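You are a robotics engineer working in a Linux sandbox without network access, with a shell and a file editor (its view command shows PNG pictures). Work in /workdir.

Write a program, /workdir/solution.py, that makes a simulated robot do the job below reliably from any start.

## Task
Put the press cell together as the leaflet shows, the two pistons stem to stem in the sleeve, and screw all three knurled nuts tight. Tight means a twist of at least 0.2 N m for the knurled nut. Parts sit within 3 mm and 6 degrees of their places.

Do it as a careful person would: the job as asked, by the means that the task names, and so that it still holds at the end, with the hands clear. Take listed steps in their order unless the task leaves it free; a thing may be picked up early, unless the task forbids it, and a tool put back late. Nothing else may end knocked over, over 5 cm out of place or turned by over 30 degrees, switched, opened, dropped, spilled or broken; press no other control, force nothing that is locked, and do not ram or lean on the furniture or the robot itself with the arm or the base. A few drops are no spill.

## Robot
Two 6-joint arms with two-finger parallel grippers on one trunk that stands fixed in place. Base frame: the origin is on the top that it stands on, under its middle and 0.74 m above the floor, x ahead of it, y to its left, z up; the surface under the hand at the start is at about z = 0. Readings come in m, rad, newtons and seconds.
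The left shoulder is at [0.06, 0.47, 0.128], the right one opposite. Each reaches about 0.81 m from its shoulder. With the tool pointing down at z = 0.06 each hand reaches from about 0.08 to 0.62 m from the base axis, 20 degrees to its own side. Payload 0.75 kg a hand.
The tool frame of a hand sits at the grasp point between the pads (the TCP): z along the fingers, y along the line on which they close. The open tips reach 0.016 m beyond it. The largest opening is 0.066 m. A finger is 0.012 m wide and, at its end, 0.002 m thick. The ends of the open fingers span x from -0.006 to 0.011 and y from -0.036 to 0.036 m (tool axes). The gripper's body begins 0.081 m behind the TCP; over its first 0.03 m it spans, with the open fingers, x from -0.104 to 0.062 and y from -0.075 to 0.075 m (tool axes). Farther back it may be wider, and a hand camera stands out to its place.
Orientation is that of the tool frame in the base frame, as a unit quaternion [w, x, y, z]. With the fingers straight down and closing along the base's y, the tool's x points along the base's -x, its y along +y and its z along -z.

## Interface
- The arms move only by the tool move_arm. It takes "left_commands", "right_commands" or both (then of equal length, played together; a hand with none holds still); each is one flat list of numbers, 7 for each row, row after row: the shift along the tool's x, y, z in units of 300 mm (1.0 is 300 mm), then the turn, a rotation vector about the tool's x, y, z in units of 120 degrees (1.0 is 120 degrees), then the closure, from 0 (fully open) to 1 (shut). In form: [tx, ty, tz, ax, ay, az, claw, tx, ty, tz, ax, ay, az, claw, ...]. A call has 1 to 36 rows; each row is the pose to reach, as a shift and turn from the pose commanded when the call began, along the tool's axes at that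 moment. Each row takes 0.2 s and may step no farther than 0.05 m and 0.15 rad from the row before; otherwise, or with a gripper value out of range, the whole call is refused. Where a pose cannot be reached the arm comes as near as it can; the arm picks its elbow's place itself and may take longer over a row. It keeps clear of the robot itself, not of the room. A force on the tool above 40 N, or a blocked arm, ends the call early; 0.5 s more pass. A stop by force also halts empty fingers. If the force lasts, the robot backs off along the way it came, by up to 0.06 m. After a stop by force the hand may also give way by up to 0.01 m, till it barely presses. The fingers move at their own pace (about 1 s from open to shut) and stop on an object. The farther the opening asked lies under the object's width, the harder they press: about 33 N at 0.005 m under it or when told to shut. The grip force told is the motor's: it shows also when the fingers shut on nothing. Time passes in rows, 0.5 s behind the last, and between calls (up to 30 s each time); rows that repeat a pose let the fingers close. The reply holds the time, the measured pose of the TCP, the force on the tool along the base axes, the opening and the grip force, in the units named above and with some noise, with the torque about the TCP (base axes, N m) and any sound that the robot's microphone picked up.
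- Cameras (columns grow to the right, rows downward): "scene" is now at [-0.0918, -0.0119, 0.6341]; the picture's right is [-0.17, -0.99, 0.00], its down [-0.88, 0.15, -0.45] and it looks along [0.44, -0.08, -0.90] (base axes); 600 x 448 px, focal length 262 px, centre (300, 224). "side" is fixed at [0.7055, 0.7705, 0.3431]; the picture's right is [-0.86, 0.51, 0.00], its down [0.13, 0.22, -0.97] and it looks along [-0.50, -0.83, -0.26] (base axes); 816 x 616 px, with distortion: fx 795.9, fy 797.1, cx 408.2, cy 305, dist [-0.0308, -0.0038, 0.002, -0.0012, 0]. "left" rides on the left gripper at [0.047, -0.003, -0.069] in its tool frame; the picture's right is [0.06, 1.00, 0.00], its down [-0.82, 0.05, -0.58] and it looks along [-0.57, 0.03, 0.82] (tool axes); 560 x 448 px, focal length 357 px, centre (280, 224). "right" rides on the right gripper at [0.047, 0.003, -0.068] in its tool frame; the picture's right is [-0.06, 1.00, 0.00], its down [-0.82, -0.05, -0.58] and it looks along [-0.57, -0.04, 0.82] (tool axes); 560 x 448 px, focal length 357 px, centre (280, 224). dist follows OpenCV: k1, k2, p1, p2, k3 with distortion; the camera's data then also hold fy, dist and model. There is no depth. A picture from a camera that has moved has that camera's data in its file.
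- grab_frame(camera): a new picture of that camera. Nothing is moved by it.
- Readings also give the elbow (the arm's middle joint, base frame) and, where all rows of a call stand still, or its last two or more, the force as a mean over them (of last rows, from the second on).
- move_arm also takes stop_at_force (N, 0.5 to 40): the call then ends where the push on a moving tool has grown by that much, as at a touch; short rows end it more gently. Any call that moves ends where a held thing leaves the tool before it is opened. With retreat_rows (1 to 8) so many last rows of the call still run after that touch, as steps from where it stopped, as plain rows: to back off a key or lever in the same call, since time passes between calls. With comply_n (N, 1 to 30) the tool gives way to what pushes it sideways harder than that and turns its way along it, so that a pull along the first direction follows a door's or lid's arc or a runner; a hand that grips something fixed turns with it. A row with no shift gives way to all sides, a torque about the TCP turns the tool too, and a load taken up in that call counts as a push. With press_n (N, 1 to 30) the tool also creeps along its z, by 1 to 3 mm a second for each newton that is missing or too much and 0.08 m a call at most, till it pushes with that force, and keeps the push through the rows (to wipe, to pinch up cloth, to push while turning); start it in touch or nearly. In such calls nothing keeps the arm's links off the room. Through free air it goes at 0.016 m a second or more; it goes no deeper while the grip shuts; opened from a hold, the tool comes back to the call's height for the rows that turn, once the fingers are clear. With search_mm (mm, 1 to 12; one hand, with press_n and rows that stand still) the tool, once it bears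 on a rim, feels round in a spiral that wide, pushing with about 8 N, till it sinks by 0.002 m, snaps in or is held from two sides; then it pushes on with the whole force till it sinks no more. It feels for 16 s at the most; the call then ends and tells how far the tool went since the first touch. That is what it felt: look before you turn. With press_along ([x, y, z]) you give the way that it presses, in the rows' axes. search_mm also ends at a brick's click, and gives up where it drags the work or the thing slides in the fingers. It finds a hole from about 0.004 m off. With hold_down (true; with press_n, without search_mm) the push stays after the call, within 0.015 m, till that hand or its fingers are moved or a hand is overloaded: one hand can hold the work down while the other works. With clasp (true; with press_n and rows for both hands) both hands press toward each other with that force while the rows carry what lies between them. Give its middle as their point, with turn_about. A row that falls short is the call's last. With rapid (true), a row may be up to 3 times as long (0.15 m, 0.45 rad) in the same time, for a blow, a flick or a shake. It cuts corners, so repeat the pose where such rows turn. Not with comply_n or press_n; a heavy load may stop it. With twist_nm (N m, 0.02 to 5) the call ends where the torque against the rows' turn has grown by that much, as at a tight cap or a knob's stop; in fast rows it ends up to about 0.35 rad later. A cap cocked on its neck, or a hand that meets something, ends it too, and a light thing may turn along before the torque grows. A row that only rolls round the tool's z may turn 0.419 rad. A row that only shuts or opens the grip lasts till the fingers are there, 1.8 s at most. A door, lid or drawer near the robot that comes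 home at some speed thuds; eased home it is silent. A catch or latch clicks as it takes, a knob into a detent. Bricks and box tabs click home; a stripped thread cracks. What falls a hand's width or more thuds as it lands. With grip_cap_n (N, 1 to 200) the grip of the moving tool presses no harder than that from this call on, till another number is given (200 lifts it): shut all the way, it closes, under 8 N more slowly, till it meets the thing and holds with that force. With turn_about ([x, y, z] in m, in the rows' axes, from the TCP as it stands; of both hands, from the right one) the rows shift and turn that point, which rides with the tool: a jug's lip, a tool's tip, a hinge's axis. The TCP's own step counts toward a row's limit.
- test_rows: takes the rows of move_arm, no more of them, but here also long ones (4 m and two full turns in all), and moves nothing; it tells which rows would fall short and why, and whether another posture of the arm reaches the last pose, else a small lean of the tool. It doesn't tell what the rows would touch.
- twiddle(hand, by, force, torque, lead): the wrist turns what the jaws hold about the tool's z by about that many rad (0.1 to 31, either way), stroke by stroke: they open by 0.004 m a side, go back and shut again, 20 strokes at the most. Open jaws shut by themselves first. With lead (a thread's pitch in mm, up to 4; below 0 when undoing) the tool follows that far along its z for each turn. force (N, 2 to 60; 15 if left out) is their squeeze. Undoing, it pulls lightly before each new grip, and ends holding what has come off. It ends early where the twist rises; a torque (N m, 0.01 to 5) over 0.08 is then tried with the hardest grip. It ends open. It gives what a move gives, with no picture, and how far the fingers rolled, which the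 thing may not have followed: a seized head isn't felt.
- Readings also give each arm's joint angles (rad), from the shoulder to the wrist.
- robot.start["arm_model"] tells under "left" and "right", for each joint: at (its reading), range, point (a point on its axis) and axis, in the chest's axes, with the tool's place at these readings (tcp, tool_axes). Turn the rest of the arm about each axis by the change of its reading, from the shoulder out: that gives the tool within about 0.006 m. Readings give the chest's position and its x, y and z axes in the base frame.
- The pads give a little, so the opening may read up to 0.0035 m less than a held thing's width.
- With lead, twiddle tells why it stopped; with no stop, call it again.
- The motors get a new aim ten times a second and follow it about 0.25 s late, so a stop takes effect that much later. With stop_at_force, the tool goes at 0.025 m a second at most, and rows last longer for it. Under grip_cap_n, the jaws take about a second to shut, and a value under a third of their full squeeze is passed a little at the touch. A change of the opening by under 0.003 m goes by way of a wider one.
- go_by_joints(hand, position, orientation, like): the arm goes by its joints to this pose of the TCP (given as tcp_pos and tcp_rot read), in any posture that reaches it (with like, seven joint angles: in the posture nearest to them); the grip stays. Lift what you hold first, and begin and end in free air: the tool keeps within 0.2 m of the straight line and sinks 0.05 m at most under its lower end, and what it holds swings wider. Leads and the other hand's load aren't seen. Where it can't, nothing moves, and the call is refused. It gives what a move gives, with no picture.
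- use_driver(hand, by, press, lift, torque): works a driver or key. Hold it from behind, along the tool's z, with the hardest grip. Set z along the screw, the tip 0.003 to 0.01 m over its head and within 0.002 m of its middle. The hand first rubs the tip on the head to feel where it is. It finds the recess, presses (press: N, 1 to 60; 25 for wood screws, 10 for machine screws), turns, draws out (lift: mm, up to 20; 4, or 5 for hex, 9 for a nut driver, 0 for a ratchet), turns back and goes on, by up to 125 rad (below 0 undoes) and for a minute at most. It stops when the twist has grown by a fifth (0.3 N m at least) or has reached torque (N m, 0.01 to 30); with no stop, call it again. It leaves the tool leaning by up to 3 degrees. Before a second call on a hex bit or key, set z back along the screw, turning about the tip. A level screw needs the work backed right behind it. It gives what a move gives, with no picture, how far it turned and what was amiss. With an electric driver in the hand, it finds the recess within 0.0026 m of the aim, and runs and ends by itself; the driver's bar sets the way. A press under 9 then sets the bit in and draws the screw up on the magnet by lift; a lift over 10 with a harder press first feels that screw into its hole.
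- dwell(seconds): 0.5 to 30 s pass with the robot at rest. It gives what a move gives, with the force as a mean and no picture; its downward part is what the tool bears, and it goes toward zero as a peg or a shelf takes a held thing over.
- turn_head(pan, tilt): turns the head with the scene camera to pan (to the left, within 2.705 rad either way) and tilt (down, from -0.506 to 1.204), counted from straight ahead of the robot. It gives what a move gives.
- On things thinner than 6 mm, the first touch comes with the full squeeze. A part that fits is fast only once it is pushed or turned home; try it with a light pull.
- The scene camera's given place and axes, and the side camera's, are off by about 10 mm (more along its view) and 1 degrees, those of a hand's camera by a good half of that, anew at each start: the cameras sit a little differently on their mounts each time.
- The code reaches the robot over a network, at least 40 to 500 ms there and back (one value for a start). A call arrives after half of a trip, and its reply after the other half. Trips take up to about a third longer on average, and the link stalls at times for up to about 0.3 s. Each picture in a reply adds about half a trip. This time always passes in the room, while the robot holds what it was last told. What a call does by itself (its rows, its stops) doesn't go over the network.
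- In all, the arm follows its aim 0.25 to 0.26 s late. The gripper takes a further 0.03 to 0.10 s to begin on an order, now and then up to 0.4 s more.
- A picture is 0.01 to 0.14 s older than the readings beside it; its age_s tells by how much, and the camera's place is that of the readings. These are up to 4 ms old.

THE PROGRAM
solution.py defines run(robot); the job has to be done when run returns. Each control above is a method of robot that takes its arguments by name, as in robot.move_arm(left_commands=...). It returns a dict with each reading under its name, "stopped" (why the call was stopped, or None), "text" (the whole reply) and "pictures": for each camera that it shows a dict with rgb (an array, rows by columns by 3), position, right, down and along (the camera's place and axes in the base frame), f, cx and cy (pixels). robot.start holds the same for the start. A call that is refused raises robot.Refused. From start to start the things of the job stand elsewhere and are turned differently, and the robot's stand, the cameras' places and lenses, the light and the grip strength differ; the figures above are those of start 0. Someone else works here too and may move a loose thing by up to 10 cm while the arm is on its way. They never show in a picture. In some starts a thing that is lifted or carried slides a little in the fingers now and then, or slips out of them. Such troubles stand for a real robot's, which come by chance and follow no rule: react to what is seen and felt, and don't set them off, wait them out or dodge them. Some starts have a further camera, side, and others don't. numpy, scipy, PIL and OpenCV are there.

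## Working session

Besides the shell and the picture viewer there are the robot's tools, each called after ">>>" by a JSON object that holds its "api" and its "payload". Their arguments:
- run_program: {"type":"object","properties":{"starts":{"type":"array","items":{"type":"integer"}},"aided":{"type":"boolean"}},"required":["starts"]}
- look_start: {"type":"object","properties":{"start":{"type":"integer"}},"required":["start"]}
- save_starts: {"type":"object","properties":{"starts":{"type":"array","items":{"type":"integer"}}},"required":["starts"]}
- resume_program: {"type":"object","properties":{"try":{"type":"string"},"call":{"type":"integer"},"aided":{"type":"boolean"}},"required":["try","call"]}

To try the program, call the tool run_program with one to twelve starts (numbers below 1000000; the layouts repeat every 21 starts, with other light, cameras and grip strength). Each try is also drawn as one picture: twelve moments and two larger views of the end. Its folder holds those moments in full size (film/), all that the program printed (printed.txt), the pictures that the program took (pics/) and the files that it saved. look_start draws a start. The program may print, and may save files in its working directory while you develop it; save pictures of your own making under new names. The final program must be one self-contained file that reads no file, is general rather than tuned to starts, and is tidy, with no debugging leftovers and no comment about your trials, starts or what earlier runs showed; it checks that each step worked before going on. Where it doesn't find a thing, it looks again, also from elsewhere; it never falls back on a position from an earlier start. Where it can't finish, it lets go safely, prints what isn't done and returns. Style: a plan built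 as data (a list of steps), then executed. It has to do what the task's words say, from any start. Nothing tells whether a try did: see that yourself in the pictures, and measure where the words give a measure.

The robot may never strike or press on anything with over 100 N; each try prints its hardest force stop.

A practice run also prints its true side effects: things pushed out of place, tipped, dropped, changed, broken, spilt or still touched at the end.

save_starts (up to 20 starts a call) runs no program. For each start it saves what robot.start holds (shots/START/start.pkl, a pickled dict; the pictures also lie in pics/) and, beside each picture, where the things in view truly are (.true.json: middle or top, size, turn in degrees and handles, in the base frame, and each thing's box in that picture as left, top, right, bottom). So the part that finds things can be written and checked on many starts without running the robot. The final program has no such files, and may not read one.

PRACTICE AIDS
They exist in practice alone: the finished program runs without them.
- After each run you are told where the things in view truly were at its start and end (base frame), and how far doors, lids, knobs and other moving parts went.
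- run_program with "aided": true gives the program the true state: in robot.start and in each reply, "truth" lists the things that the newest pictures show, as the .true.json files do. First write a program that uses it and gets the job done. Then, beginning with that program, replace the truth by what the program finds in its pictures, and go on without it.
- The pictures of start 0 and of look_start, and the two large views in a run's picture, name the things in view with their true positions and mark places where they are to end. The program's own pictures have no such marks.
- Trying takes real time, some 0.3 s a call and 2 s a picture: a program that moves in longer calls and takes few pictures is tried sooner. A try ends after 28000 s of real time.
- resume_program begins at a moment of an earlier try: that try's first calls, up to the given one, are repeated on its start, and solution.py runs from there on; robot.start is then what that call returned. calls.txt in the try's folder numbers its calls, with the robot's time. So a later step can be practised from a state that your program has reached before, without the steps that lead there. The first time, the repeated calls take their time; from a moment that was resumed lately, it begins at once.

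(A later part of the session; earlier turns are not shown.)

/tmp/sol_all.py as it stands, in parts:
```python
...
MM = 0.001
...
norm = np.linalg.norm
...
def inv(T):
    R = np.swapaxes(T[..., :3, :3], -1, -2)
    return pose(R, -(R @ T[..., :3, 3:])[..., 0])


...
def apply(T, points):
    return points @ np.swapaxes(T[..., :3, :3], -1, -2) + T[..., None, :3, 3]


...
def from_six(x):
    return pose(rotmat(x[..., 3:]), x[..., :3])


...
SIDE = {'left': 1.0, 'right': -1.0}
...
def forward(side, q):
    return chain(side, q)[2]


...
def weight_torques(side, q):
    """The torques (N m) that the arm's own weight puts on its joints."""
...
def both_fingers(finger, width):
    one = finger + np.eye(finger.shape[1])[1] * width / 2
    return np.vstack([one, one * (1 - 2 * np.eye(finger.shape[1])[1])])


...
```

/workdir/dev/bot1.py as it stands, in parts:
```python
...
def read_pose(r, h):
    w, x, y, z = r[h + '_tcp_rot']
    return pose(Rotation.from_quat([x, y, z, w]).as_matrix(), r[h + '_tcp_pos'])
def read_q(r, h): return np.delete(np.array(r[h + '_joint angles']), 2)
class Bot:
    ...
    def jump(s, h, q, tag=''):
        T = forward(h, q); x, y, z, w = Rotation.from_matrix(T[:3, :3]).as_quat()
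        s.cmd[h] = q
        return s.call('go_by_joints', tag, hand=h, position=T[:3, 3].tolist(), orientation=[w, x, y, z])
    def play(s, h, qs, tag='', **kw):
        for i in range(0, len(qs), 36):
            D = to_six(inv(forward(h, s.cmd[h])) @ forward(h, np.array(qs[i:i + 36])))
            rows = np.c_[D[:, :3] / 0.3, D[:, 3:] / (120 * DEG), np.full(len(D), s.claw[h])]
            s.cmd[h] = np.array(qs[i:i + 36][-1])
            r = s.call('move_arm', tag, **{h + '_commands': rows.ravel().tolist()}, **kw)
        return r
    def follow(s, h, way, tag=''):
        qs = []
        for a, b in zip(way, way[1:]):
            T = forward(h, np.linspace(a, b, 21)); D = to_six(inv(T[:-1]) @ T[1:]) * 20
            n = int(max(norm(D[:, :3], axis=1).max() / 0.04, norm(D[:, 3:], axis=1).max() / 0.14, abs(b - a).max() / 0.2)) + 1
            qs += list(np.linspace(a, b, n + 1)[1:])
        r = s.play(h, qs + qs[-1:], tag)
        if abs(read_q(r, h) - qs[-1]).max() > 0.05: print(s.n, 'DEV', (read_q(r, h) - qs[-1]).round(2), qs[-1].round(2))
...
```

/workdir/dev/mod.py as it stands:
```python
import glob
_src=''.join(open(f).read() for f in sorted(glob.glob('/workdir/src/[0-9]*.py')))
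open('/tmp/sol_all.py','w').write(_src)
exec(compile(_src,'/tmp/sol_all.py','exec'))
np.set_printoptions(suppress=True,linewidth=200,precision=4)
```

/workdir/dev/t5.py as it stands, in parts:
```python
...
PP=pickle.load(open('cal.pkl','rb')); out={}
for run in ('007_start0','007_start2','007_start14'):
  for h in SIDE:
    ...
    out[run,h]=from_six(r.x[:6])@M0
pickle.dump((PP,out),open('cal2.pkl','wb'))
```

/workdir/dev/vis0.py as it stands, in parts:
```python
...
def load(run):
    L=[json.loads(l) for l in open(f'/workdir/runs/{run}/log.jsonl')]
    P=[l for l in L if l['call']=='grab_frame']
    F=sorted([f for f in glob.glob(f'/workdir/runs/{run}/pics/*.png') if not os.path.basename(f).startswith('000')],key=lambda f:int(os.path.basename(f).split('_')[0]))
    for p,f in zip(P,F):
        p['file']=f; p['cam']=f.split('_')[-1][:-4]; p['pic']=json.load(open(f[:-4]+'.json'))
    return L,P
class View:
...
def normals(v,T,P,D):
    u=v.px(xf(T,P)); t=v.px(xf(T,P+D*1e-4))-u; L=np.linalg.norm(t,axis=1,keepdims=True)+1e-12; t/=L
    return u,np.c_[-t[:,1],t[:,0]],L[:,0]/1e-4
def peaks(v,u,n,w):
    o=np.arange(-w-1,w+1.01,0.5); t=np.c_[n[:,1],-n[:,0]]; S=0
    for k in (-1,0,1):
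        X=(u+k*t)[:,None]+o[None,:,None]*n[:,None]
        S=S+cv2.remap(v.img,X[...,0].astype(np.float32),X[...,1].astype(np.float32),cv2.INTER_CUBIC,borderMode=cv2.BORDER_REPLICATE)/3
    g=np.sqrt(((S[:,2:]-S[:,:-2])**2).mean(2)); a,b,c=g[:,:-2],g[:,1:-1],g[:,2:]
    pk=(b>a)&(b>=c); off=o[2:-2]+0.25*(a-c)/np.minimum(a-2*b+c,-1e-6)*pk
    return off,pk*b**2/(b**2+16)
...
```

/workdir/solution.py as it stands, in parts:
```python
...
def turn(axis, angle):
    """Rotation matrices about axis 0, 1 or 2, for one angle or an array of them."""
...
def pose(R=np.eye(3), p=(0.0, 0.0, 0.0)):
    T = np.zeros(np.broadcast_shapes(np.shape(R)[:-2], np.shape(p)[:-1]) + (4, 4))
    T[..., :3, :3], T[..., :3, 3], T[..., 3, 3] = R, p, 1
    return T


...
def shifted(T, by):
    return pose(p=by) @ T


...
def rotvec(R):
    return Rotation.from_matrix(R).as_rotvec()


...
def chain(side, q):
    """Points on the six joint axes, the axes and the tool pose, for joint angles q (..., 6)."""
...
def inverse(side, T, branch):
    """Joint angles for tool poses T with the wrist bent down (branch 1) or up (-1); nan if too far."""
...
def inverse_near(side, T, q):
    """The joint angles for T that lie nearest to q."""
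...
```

```bash
cd /workdir/dev; cat > t6.py <<'EOF'
from mod import *
import pickle,lib0,vis0
np.set_printoptions(precision=2)
PP,M=pickle.load(open('cal2.pkl','rb'))
keys=list(M); D=[]
for run in ('007_start0','007_start2','007_start14'):
    L,P=vis0.load(run)
    for p in P:
        if p['tag']=='claw': D.append((keys.index((run,p['cam'])),vis0.View(p),p[p['cam']+'_grip_width']))
print([d[2] for d in D])
def model(g,w):
    x0,x1,t,zt,a,b,c,d,g0=g; s=np.linspace(1.5,36,24); s2=np.linspace(1.5,50,30); u=np.linspace(.15,.85,8)
    P=np.vstack([np.c_[x1+a*s,t+b*s,-s],np.c_[x0-c*s2,d*s2,-s2],np.c_[x0+(x1-x0)*u,0*u,0*u]])+[0,g0,zt]
    Dr=np.vstack([np.tile([a,b,-1],(24,1)),np.tile([-c,d,-1],(30,1)),np.tile([1,0,0],(8,1))])
    return both_fingers(P*MM,w),both_fingers(Dr,0)
x=np.r_[-1.2,8.6,1.5,16,.19,.465,.41,.12,0,np.zeros(36)]
def Tc(x,k): return inv(from_six(x[9+6*k:15+6*k])@M[keys[k]])
for sg in (10,6,4,2,1,.7):
    obs=[]
    for k,v,w in D:
        P,Dr=model(x[:9],w); u,n,_=vis0.normals(v,Tc(x,k),P,Dr); off,st=vis0.peaks(v,u,n,int(2.5*sg+2))
        W=st**3*np.exp(-off**2/2/sg**2); j=W.argmax(1); i=np.arange(len(j))
        ok=(u>4).all(1)&(u<[555,443]).all(1)&(st[i,j]>.5)
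        obs.append((u+n*off[i,j][:,None],n,ok))
    def res(x):
        return np.concatenate([(((v.px(apply(Tc(x,k),model(x[:9],w)[0]))-u)*n).sum(1))[ok] for (k,v,w),(u,n,ok) in zip(D,obs)]+[x[9:]/np.tile([.0003,.0003,.0003,.002,.002,.05],6)])
    r=least_squares(res,x,loss='cauchy',f_scale=max(sg/3,.5),x_scale='jac'); x=r.x
print(np.round(x[:9],3).tolist(),np.median(abs(r.fun)))
print(x[9:].reshape(6,6)*np.r_[[1e3]*3,[57.3]*3])
for run in ('007_start0','007_start14'):
    Q=[p for p in PP if p['run']==run and p['cam']=='right']
    print(run,Q[-1]['q'],weight_torques('right',Q[-1]['q']))
    for p in Q[-21:]: print(p['tag'],p['time_s'],((p['q']-Q[-21]['q'])*1e3).round(1),((np.array(p['cmd']['right'])-p['q'])*1e3).round(1),p['right_wrist_force'])
EOF
python3 t6.py
```

```text
[0.046, 0.03, 0.0659, 0.046, 0.03, 0.0659, 0.046, 0.03, 0.0659, 0.046, 0.03, 0.0659, 0.046, 0.03, 0.066, 0.046, 0.03, 0.066, 0.046, 0.03, 0.066, 0.046, 0.03, 0.066, 0.046, 0.0299, 0.066, 0.046, 0.0299, 0.066, 0.046, 0.0299, 0.066, 0.046, 0.0299, 0.066]
[0.483, 10.404, 1.644, 12.15, 0.198, 0.447, 0.363, 0.101, -0.018] 0.11026259741578817
[[ 0.17 -0.38 -0.07 -0.13 -0.06  0.6 ]
 [ 0.05 -0.01 -0.83  0.1  -0.06  0.49]
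 [-0.08 -0.14  0.93 -0.09 -0.   -0.61]
 [-0.22 -0.56 -0.04  0.16  0.03 -0.33]
 [ 0.15  0.1   0.53 -0.13  0.    0.19]
 [-0.28 -0.38  0.31 -0.01  0.09  0.33]]
007_start0 [ 0.56 -0.45  2.72  1.5   0.73  0.07] [ 0.    1.91  3.63 -0.33 -0.24  0.11]
base 142.9 [0. 0. 0. 0. 0. 0.] [ -6.7 -21.6   3.6  -0.5  -3.4   2. ] [8.2, 5.3, -2.1]
step 143.8 [-0.7 -0.1  6.5  3.6 -0.2  3. ] [ -2.  -17.5   1.1  -0.1   0.8   3. ] [8.1, 2.1, 0.2]
step 144.8 [ 1.4  0.1  9.9  6.6 -1.   7.1] [ -0.1 -13.7   1.8   0.9   5.6   2.9] [8.7, 3.1, -0.6]
step 145.8 [ 3.2 -1.4 11.7  4.5  7.9 11.2] [ 2.1 -8.2  3.9  7.   0.8  2.8] [1.5, 1.6, 2.4]
step 146.7 [ 5.1 -0.7 19.4 18.1 10.1  9.5] [ 4.3 -4.9  0.2 -2.6  2.6  8.5] [3.8, 2.4, 2.1]
step 147.6 [ 8.5  2.6 20.5 17.3 14.  16.2] [ 4.8 -4.2  3.1  2.3  2.6  5.8] [0.8, 0.4, 3.3]
step 148.5 [13.4  2.7 22.8 15.7 16.4 26.8] [ 3.9 -0.3  4.8  7.8  4.2 -0.8] [1.1, 0.8, 3.1]
step 149.4 [21.4  3.9 29.9 22.6 19.3 27.7] [-0.1  2.5  1.7  5.   5.4  2.3] [1.8, -0.5, 4.2]
step 150.3 [29.7  6.  36.2 32.4 18.  31.1] [-4.3  4.4 -0.6 -0.9 10.6  2.9] [2.4, -0.6, 4.5]
step 151.2 [28.8  7.  36.5 31.2 18.  27.7] [-7.4 -0.6 -4.9 -3.7  6.6  2.3] [-2.2, 0.9, 1.7]
step 152.1 [18.4  7.6 37.  28.9 21.5 17.8] [-1.1 -5.2 -9.4 -5.4 -0.8  8.2] [-5.8, -0.6, 0.4]
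step 153.0 [17.7  7.5 36.6 19.2 16.  22.3] [ -4.3  -9.1 -13.    0.3   0.6  -0.3] [-2.8, -1.2, -3.9]
step 153.9 [13.7  6.5 32.6 11.3 13.  24.8] [ -4.3 -12.1 -13.    4.2  -0.4  -6.8] [-3.4, -0.2, -4.4]
step 154.8 [11.5  7.5 26.5  5.1  0.8 23.1] [ -6.2 -17.1 -10.8   6.4   7.8  -9.1] [2.3, -2.4, -5.9]
step 155.7 [ 6.6  5.6 24.4  3.6  0.2 14.3] [ -5.2 -19.2 -12.7   3.9   4.4  -4.3] [-1.4, 1.2, -6.9]
step 156.6 [ 1.8  7.1 19.7  3.6 -0.3  4.5] [ -4.5 -24.7 -12.1  -0.    0.9   1.5] [0.0, 1.8, -5.8]
step 157.5 [-3.6 -3.8 19.2 -0.8 -1.2  5.3] [ -3.1 -17.8 -15.5   0.3  -2.1  -3.3] [0.0, 1.8, -6.7]
creep 160.2 [-6.4 -4.4 16.2 -2.6  0.1  5.7] [ -0.3 -17.2 -12.6   2.1  -3.5  -3.7] [2.0, 2.1, -5.3]
creep 162.9 [-6.1 -4.  15.4 -0.2 -0.9  2.8] [ -0.6 -17.6 -11.8  -0.3  -2.5  -0.8] [2.6, 0.9, -5.2]
creep 165.7 [-6.3 -4.9 14.1 -0.6 -1.2  3.1] [ -0.3 -16.7 -10.5   0.1  -2.1  -1.1] [2.8, 0.5, -4.0]
creep 168.3 [-6.4 -6.4 13.4 -1.6 -1.7  4.2] [ -0.2 -15.2  -9.8   1.1  -1.7  -2.2] [3.2, 1.3, -3.3]
007_start14 [ 0.6   0.49  1.62 -1.79 -1.2  -1.96] [ 0.    7.91  3.61 -0.59  0.32 -0.01]
base 152.3 [0. 0. 0. 0. 0. 0.] [ 1.2 -1.9  5.9  8.7  1.1 -8.8] [-0.2, 1.0, 3.0]
step 153.3 [ 0.6  7.8  1.3 -0.2  0.1 -0.1] [ 4.6 -5.7  8.6 12.9  5.  -4.7] [-0.5, -1.1, 3.1]
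step 154.4 [ 3.5  8.6 10.1  2.7  7.2  1.2] [ 5.7 -2.5  3.8 14.   1.8 -2. ] [2.8, 0.1, 3.9]
step 155.5 [ 7.2 12.8 15.2 12.6 11.   3.6] [ 6.  -2.7  2.8  8.1  2.1 -0.4] [2.3, -0.2, 3.7]
step 156.6 [13.3 17.3 17.7 14.3 13.1  4.3] [ 3.9 -3.2  4.2 10.4  4.   2.9] [0.4, -0.8, 3.6]
step 157.6 [18.  21.8 22.  18.5 19.7 17.3] [ 3.2 -3.7  3.9 10.2  1.3 -6.1] [-0.7, -0.4, 3.4]
step 158.7 [21.2 28.7 24.7 21.5 21.3 16.5] [ 4.  -6.6  5.3 11.3  3.8 -1.3] [-1.1, -2.0, 1.9]
step 159.8 [26.2 29.6 30.  26.1 29.4 18.8] [ 3.  -3.5  3.9 10.6 -0.3  0.4] [1.7, 0.1, 3.5]
step 160.8 [30.5 32.7 40.2 38.6 34.  18.6] [ 2.7 -2.6 -2.3  2.1 -0.9  4.6] [1.6, 0.1, 4.0]
step 161.9 [30.4 32.9 40.7 37.1 34.  19.2] [-1.2 -6.8 -6.8 -0.4 -4.9 -0. ] [-1.9, -0.7, 1.4]
step 163.0 [28.2 32.9 34.9 27.2 25.3 19.8] [ -3.  -10.8  -5.    5.6  -0.3  -4.6] [-8.4, -4.8, 1.1]
step 164.1 [25.  33.4 33.9 23.4 24.2 16.4] [ -3.8 -15.3  -8.    5.4  -3.1  -5.2] [-7.1, -3.4, 0.0]
step 165.1 [20.1 33.2 28.4 21.1 21.3 12. ] [ -2.8 -19.1  -6.4   3.6  -4.2  -4.8] [-5.9, -3.7, -1.2]
step 166.2 [15.8 33.8 28.1 21.2 19.   5.6] [ -2.6 -23.7 -10.2  -0.5  -5.9  -2.4] [-3.3, -2.1, -1.5]
step 167.3 [12.4 33.3 20.8  9.9 12.2  4.8] [ -3.2 -27.2  -6.9   6.8  -3.1  -5.5] [-4.0, -2.0, -2.3]
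step 168.3 [ 8.4 33.7 19.7  9.9 10.9 -6.4] [ -3.2 -31.6  -9.8   2.8  -5.8   1.6] [0.5, 1.5, -3.3]
step 169.4 [  5.8  32.4  20.5   8.5  10.2 -10. ] [ -4.6 -34.3 -14.6   0.2  -9.1   1.2] [1.2, 2.6, -5.4]
creep 172.3 [  5.2  32.2  18.3   8.5   9.5 -10.1] [ -4.  -34.1 -12.3   0.2  -8.5   1.3] [1.7, 2.9, -3.3]
creep 175.2 [  4.9  29.2  20.    8.4   9.8 -10.8] [ -3.7 -31.1 -14.1   0.4  -8.8   2. ] [2.3, 2.0, -3.6]
creep 178.0 [  4.8  28.4  19.    8.2   9.3 -10.3] [ -3.6 -30.3 -13.1   0.5  -8.2   1.5] [3.3, 2.9, -3.4]
creep 180.9 [  3.7  27.9  17.6   7.4   8.4 -10.3] [ -2.5 -29.8 -11.7   1.3  -7.3   1.5] [2.5, 2.1, -2.6]
```

```bash
cd /workdir/dev
cat > e4.py <<'EOF'
def run(robot):
    b = Bot(robot); h = 'right'
    T0 = pose(turn(1, np.pi), [0.5, -0.47, 0.08]); q0 = inverse(h, T0, 1)
    b.jump(h, read_q(robot.start, h)); b.follow(h, [b.cmd[h], q0])
    def go(d, tag, n=1): b.play(h, [inverse(h, shifted(T0, d), 1)] * n, tag)
    for i in range(8): go([0, 0, 0], 'hold')
    for ax in range(3):
        for s in list(range(1, 17)) + list(range(15, -17, -1)) + list(range(-15, 1)):
            go(np.eye(3)[ax] * s * 0.0006, 'xyz'[ax])
    for i in range(8): go([0, 0, 0], 'hold', 10)
EOF
cat ../src/[0-9]*.py bot1.py e4.py > ../solution.py
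```

```text
(no output)
```

>>> {"api": "run_program", "payload": {"starts": [0]}}

```text
start 0: the program ran to its end; ended at 183 s after 210 calls; force stops 0; side effects: none; picture: runs/008_start0/film.png
truly, at the start (base frame, m): press cell base middle [0.256, -0.127, 0.062], turned 60.0 degrees; insulating cup middle [0.11, 0.005, 0.006], turned 88.0 degrees; cell piston middle [0.042, -0.23, 0.018], turned 99.0 degrees; pellet sleeve middle [-0.005, -0.292, 0.02], turned -13.0 degrees; steel jacket middle [0.304, -0.26, 0.015], turned -162.0 degrees; cell piston middle [0.385, 0.025, 0.018], turned 40.0 degrees; insulating cup middle [0.284, 0.0, 0.006], turned 117.0 degrees; three-armed top plate middle [0.147, 0.224, 0.006], turned -88.0 degrees; knurled nut middle [0.325, 0.15, 0.009], turned 78.0 degrees; knurled nut middle [0.04, 0.075, 0.009], turned 115.0 degrees; knurled nut middle [0.22, 0.363, 0.009], turned -88.0 degrees
truly, at the end (base frame, m): press cell base middle [0.256, -0.127, 0.062], turned 60.0 degrees; insulating cup middle [0.11, 0.005, 0.006], turned 88.0 degrees; cell piston middle [0.042, -0.23, 0.018], turned 99.0 degrees; pellet sleeve middle [-0.005, -0.292, 0.02], turned -13.0 degrees; steel jacket middle [0.304, -0.26, 0.015], turned -162.0 degrees; cell piston middle [0.385, 0.025, 0.018], turned 40.0 degrees; insulating cup middle [0.284, 0.0, 0.006], turned 117.0 degrees; three-armed top plate middle [0.147, 0.224, 0.006], turned -88.0 degrees; knurled nut middle [0.325, 0.15, 0.009], turned 78.0 degrees; knurled nut middle [0.04, 0.075, 0.009], turned 115.0 degrees; knurled nut middle [0.22, 0.363, 0.009], turned -88.0 degrees
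```

```bash
cd /workdir/dev; cat > plot.py <<'EOF'
import numpy as np,cv2
def plot(series,title='',W=1400,H=200):
    a=np.full((H,W,3),255,np.uint8); lo=min(np.min(s) for s in series); hi=max(np.max(s) for s in series)+1e-9
    for s,c in zip(series,[(0,0,255),(0,150,0),(255,0,0),(0,0,0),(200,0,200),(0,160,200)]):
        p=np.c_[np.linspace(5,W-5,len(s)),H-8-(np.array(s)-lo)/(hi-lo)*(H-16)].astype(np.int32); cv2.polylines(a,[p],False,c,1,cv2.LINE_AA)
    cv2.putText(a,'%s  [%.2f, %.2f]'%(title,lo,hi),(5,15),0,.5,(0,0,0)); a[-1]=0; return a
EOF
cat > t7.py <<'EOF'
from mod import *
import json,lib0
from plot import plot
L=[json.loads(l) for l in open('../runs/008_start0/log.jsonl')][2:]
c=np.array([l['cmd']['right'] for l in L]); C=forward('right',c); T=np.array([lib0.read_pose(l,'right') for l in L]); q=inverse('right',T,1); qr=np.array([lib0.read_q(l,'right') for l in L])
ims=[plot([C[:,k,3]*1e3,T[:,k,3]*1e3],'xyz'[k],H=170) for k in range(3)]+[plot([c[:,k]*1e3,q[:,k]*1e3,qr[:,k]*1e3],'q%d'%k,H=120) for k in range(6)]
cv2.imwrite('../v/a.png',np.vstack(ims))
EOF
python3 t7.py
```

```text
(no output)
```

View /workdir/v/a.png

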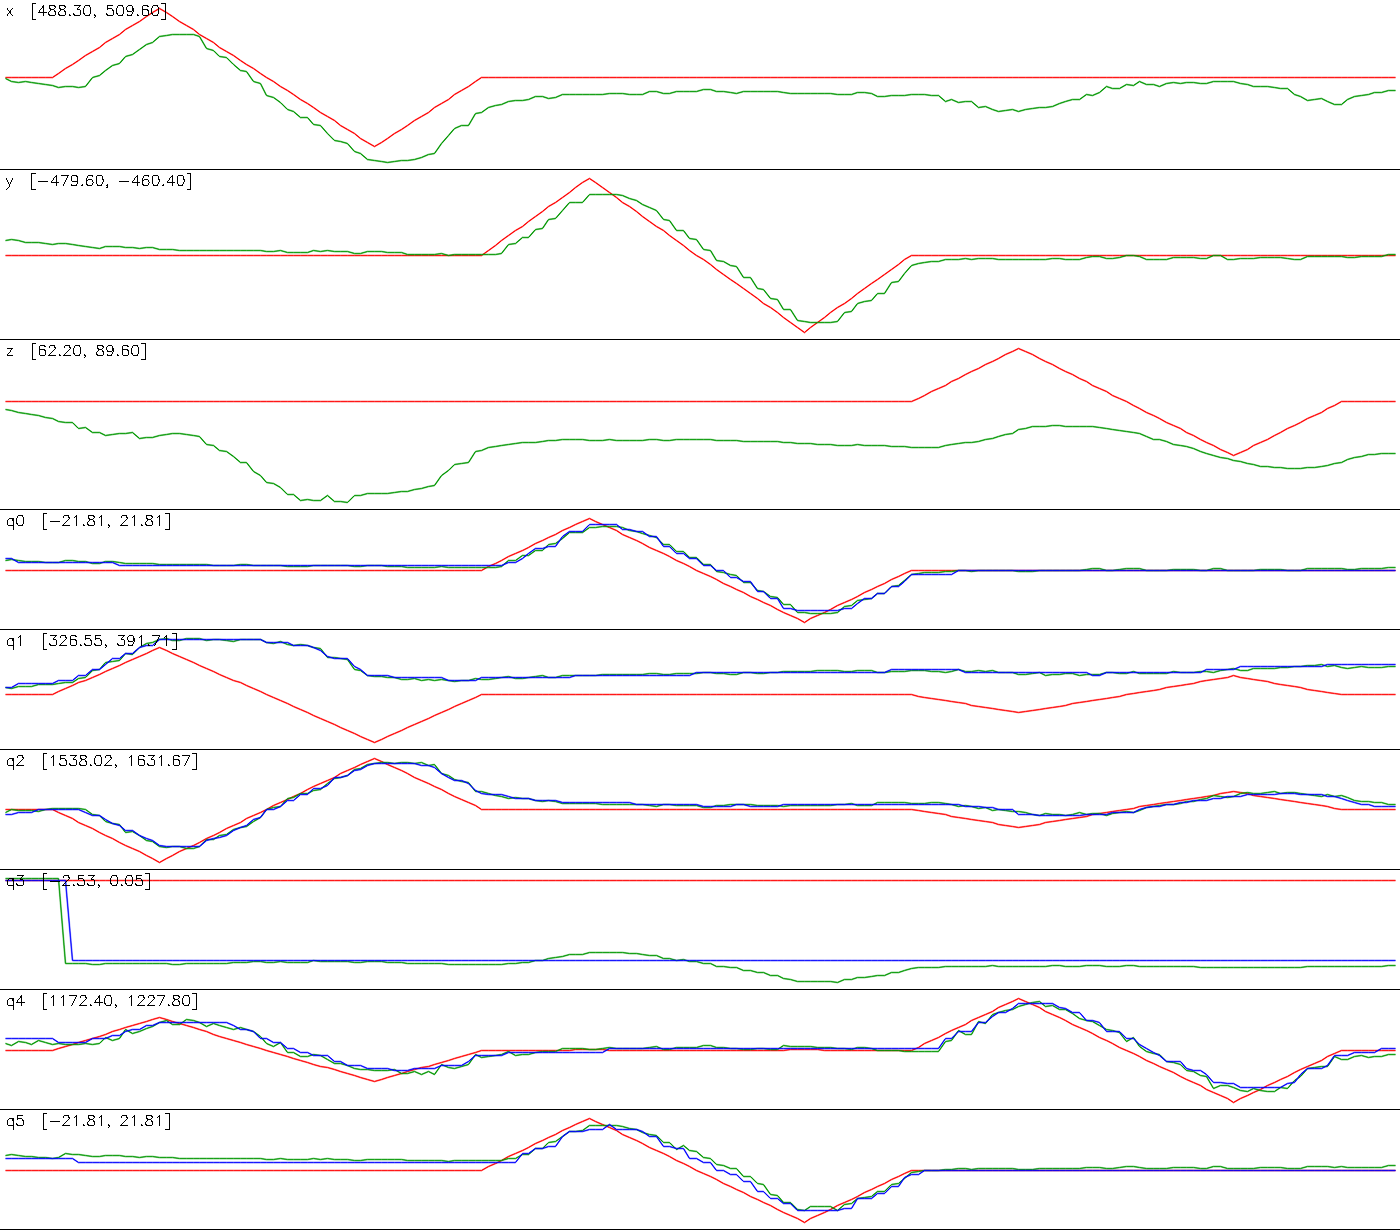

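```bash
cd /workdir/dev; cat > t8.py <<'EOF'
from mod import *
import json,lib0
np.set_printoptions(precision=2)
for run in ('007_start0','007_start2','007_start14'):
  L=[json.loads(l) for l in open(f'../runs/{run}/log.jsonl')]
  for h in SIDE:
    X=[]
    for a,b,c in zip(L[3:],L[4:],L[5:]):
        if b['call']=='move_arm' and c['tag']=='base':
            d=np.array(b['cmd'][h])-a['cmd'][h]
            if norm(d)>0.1: X.append((d,lib0.read_q(b,h)-b['cmd'][h],weight_torques(h,b['cmd'][h])))
    d,e,t=np.array(X).transpose(1,0,2); s=''
    for j in range(6):
        sg=np.sign(d[:,j]); A=np.c_[t[:,j],-sg,-sg*abs(t[:,j])*(j in (1,2))]
        r=least_squares(lambda x:np.r_[A@x-e[:,j]*1e3,x*.01],np.zeros(3),loss='cauchy',f_scale=2); s+=' %s %.1f |'%(r.x,np.median(abs(r.fun)))
    print(run[4:],h[0],s)
EOF
python3 t8.py
```

```text
start0 l  [0.   2.22 0.  ] 1.0 | [3.11 0.73 2.44] 1.3 | [ 1.35 -2.37  2.76] 1.9 | [8.86 3.32 0.  ] 2.0 | [7.6  5.43 0.  ] 1.4 | [-13.01   0.9    0.  ] 2.3 |
start0 r  [0.   3.32 0.  ] 1.0 | [ 3.03 10.93  1.08] 1.3 | [ 1.89 11.91 -0.5 ] 1.4 | [10.18  2.15  0.  ] 0.6 | [-3.6   5.71  0.  ] 2.7 | [11.86  3.14  0.  ] 1.3 |
start2 l  [0.   3.65 0.  ] 0.8 | [ 2.86 11.99  1.01] 1.2 | [ 1.73 30.6  -5.74] 1.8 | [12.04  3.27  0.  ] 1.3 | [7.28 2.76 0.  ] 2.2 | [-26.45   3.6    0.  ] 2.9 |
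start2 r  [0.   1.74 0.  ] 1.2 | [3.3  8.11 1.63] 1.3 | [ 1.43 15.9  -2.22] 1.8 | [9.2  3.63 0.  ] 1.6 | [8.11 2.76 0.  ] 1.8 | [34.95  4.89  0.  ] 1.3 |
start14 l  [0.   2.66 0.  ] 1.0 | [3.34 8.29 1.37] 1.0 | [  1.26 -13.08   4.78] 1.5 | [6.17 4.79 0.  ] 2.2 | [11.39  1.72  0.  ] 1.7 | [-15.1    3.61   0.  ] 2.5 |
start14 r  [0.   3.22 0.  ] 1.3 | [3.06 9.03 1.68] 1.7 | [ 1.83 22.8  -3.71] 2.1 | [9.83 4.13 0.  ] 1.1 | [2.14 3.31 0.  ] 2.1 | [-5.61  3.64  0.  ] 2.0 |
```

```bash
cd /workdir/dev; cat > e5.py <<'EOF'
SAG = np.array([0, 3.1, 1.5, 9.5, 7.5, 10]) * 1e-3; W0 = np.array([3.8, 9, 8.5, 3.8, 3.8, 3.8]) * 1e-3; W1 = np.array([0, 1.45, 0, 0, 0, 0]) * 1e-3
def run(robot):
    b = Bot(robot); h = 'right'; rng = np.random.default_rng(0)
    b.jump(h, read_q(robot.start, h))
    def now(): return inverse_near(h, read_pose(b.last, h), read_q(b.last, h))
    def step(goal, mode, tag):
        q = now(); T = forward(h, q); tau = weight_torques(h, q); w = W0 + W1 * abs(tau)
        P, A, _ = chain(h, q); J = np.c_[np.cross(A, T[:3, 3] - P), A].T
        e = np.r_[goal[:3, 3] - T[:3, 3], rotvec(goal[:3, :3] @ T[:3, :3].T)]
        wt = 1 / np.array([.3e-3, .3e-3, 1.2e-3, .008, .008, .015]); best = None
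        for use in itertools.product((0, 1), repeat=6):
            if mode == 0 and not all(use): continue
            use = np.array(use, float); M = J * use * wt[:, None]
            d = np.linalg.solve(M.T @ M + np.eye(6) * 100, M.T @ (e * wt))
            cost = norm(M @ d - e * wt)**2 + ((M * np.array([1, 2.5, 1.5, 1.5, 1.5, 1.5]) * 1e-3)**2).sum()
            if best is None or cost < best[0]: best = cost, d
        d = best[1]; c = q + d - SAG * tau; push = w * np.clip(d / 0.001, -1, 1)
        b.play(h, [c + push] * 3 + [c] if mode < 2 else [c + push], tag)
        return d, now() - q
    for T0 in (pose(turn(1, np.pi), [0.5, -0.47, 0.08]), pose(turn(2, 0.8) @ turn(1, np.pi - 0.95), [0.45, -0.4, 0.05])):
        b.follow(h, [b.cmd[h], inverse(h, T0, 1)])
        for mode in (0, 1, 2):
            E = []; D = []
            for k in range(8):
                goal = shifted(T0, rng.uniform(-0.006, 0.006, 3)); E.append([])
                for i in range(5):
                    D.append(step(goal, mode, f'm{mode}')); E[-1].append(read_pose(b.last, h)[:3, 3] - goal[:3, 3])
            E = np.array(E) * 1e3; D = np.array(D) * 1e3; big = abs(D[:, 0]) > 1; over = (D[:, 1] - D[:, 0]) * np.sign(D[:, 0])
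            print(mode, 'xy', np.sqrt((E[..., :2]**2).sum(2).mean(0)).round(2), 'z', np.sqrt((E[..., 2]**2).mean(0)).round(2), 'over', [(round(float(over[big[:, j], j].mean()), 1), round(float(over[big[:, j], j].std()), 1)) for j in range(6)])
EOF
cat ../src/[0-9]*.py bot1.py e5.py > ../solution.py
```

```text
(no output)
```

>>> {"api": "run_program", "payload": {"starts": [0], "aided": true}}

```text
start 0: the program ran to its end; ended at 295 s after 243 calls; force stops 0; side effects: none; picture: runs/009_start0/film.png
truly, at the start (base frame, m): press cell base middle [0.256, -0.127, 0.062], turned 60.0 degrees; insulating cup middle [0.11, 0.005, 0.006], turned 88.0 degrees; cell piston middle [0.042, -0.23, 0.018], turned 99.0 degrees; pellet sleeve middle [-0.005, -0.292, 0.02], turned -13.0 degrees; steel jacket middle [0.304, -0.26, 0.015], turned -162.0 degrees; cell piston middle [0.385, 0.025, 0.018], turned 40.0 degrees; insulating cup middle [0.284, 0.0, 0.006], turned 117.0 degrees; three-armed top plate middle [0.147, 0.224, 0.006], turned -88.0 degrees; knurled nut middle [0.325, 0.15, 0.009], turned 78.0 degrees; knurled nut middle [0.04, 0.075, 0.009], turned 115.0 degrees; knurled nut middle [0.22, 0.363, 0.009], turned -88.0 degrees
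truly, at the end (base frame, m): press cell base middle [0.256, -0.127, 0.062], turned 60.0 degrees; insulating cup middle [0.11, 0.005, 0.006], turned 88.0 degrees; cell piston middle [0.042, -0.23, 0.018], turned 99.0 degrees; pellet sleeve middle [-0.005, -0.292, 0.02], turned -13.0 degrees; steel jacket middle [0.304, -0.26, 0.015], turned -162.0 degrees; cell piston middle [0.385, 0.025, 0.018], turned 40.0 degrees; insulating cup middle [0.284, 0.0, 0.006], turned 117.0 degrees; three-armed top plate middle [0.147, 0.224, 0.006], turned -88.0 degrees; knurled nut middle [0.325, 0.15, 0.009], turned 78.0 degrees; knurled nut middle [0.04, 0.075, 0.009], turned 115.0 degrees; knurled nut middle [0.22, 0.363, 0.009], turned -88.0 degrees
0 xy [0.91 0.84 0.35 0.61 0.72] z [1.15 0.47 0.39 0.5  0.62] over [(0.5, 0.8), (0.7, 2.2), (-0.1, 2.5), (0.1, 2.2), (-0.6, 2.6), (0.6, 2.5)]
1 xy [0.75 0.44 0.5  0.46 0.5 ] z [0.62 0.62 0.55 0.59 0.59] over [(1.2, 1.3), (0.3, 1.7), (-1.5, 2.0), (-0.8, 1.1), (-1.5, 2.2), (-0.5, 2.5)]
2 xy [0.54 0.76 0.5  0.42 0.64] z [0.77 0.93 0.84 0.92 0.92] over [(0.3, 0.8), (-0.5, 1.8), (-1.7, 2.1), (-0.2, 2.0), (-0.4, 2.3), (0.1, 2.2)]
0 xy [1.4  0.82 0.65 0.68 0.79] z [1.34 0.81 0.29 0.75 0.53] over [(0.8, 1.5), (0.6, 2.0), (0.8, 2.1), (1.4, 4.8), (-0.6, 2.9), (-0.7, 5.0)]
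1 xy [1.12 0.74 0.49 0.41 0.52] z [0.79 0.79 0.7  0.62 1.  ] over [(0.0, 2.0), (1.1, 1.3), (0.5, 2.1), (-0.8, 5.8), (-2.1, 2.6), (-1.6, 5.4)]
2 xy [1.37 1.01 0.53 0.78 0.57] z [0.89 0.52 0.74 0.52 0.57] over [(-1.6, 2.0), (0.1, 1.5), (-3.2, 2.4), (0.7, 5.3), (-2.8, 3.7), (-0.0, 5.4)]
```

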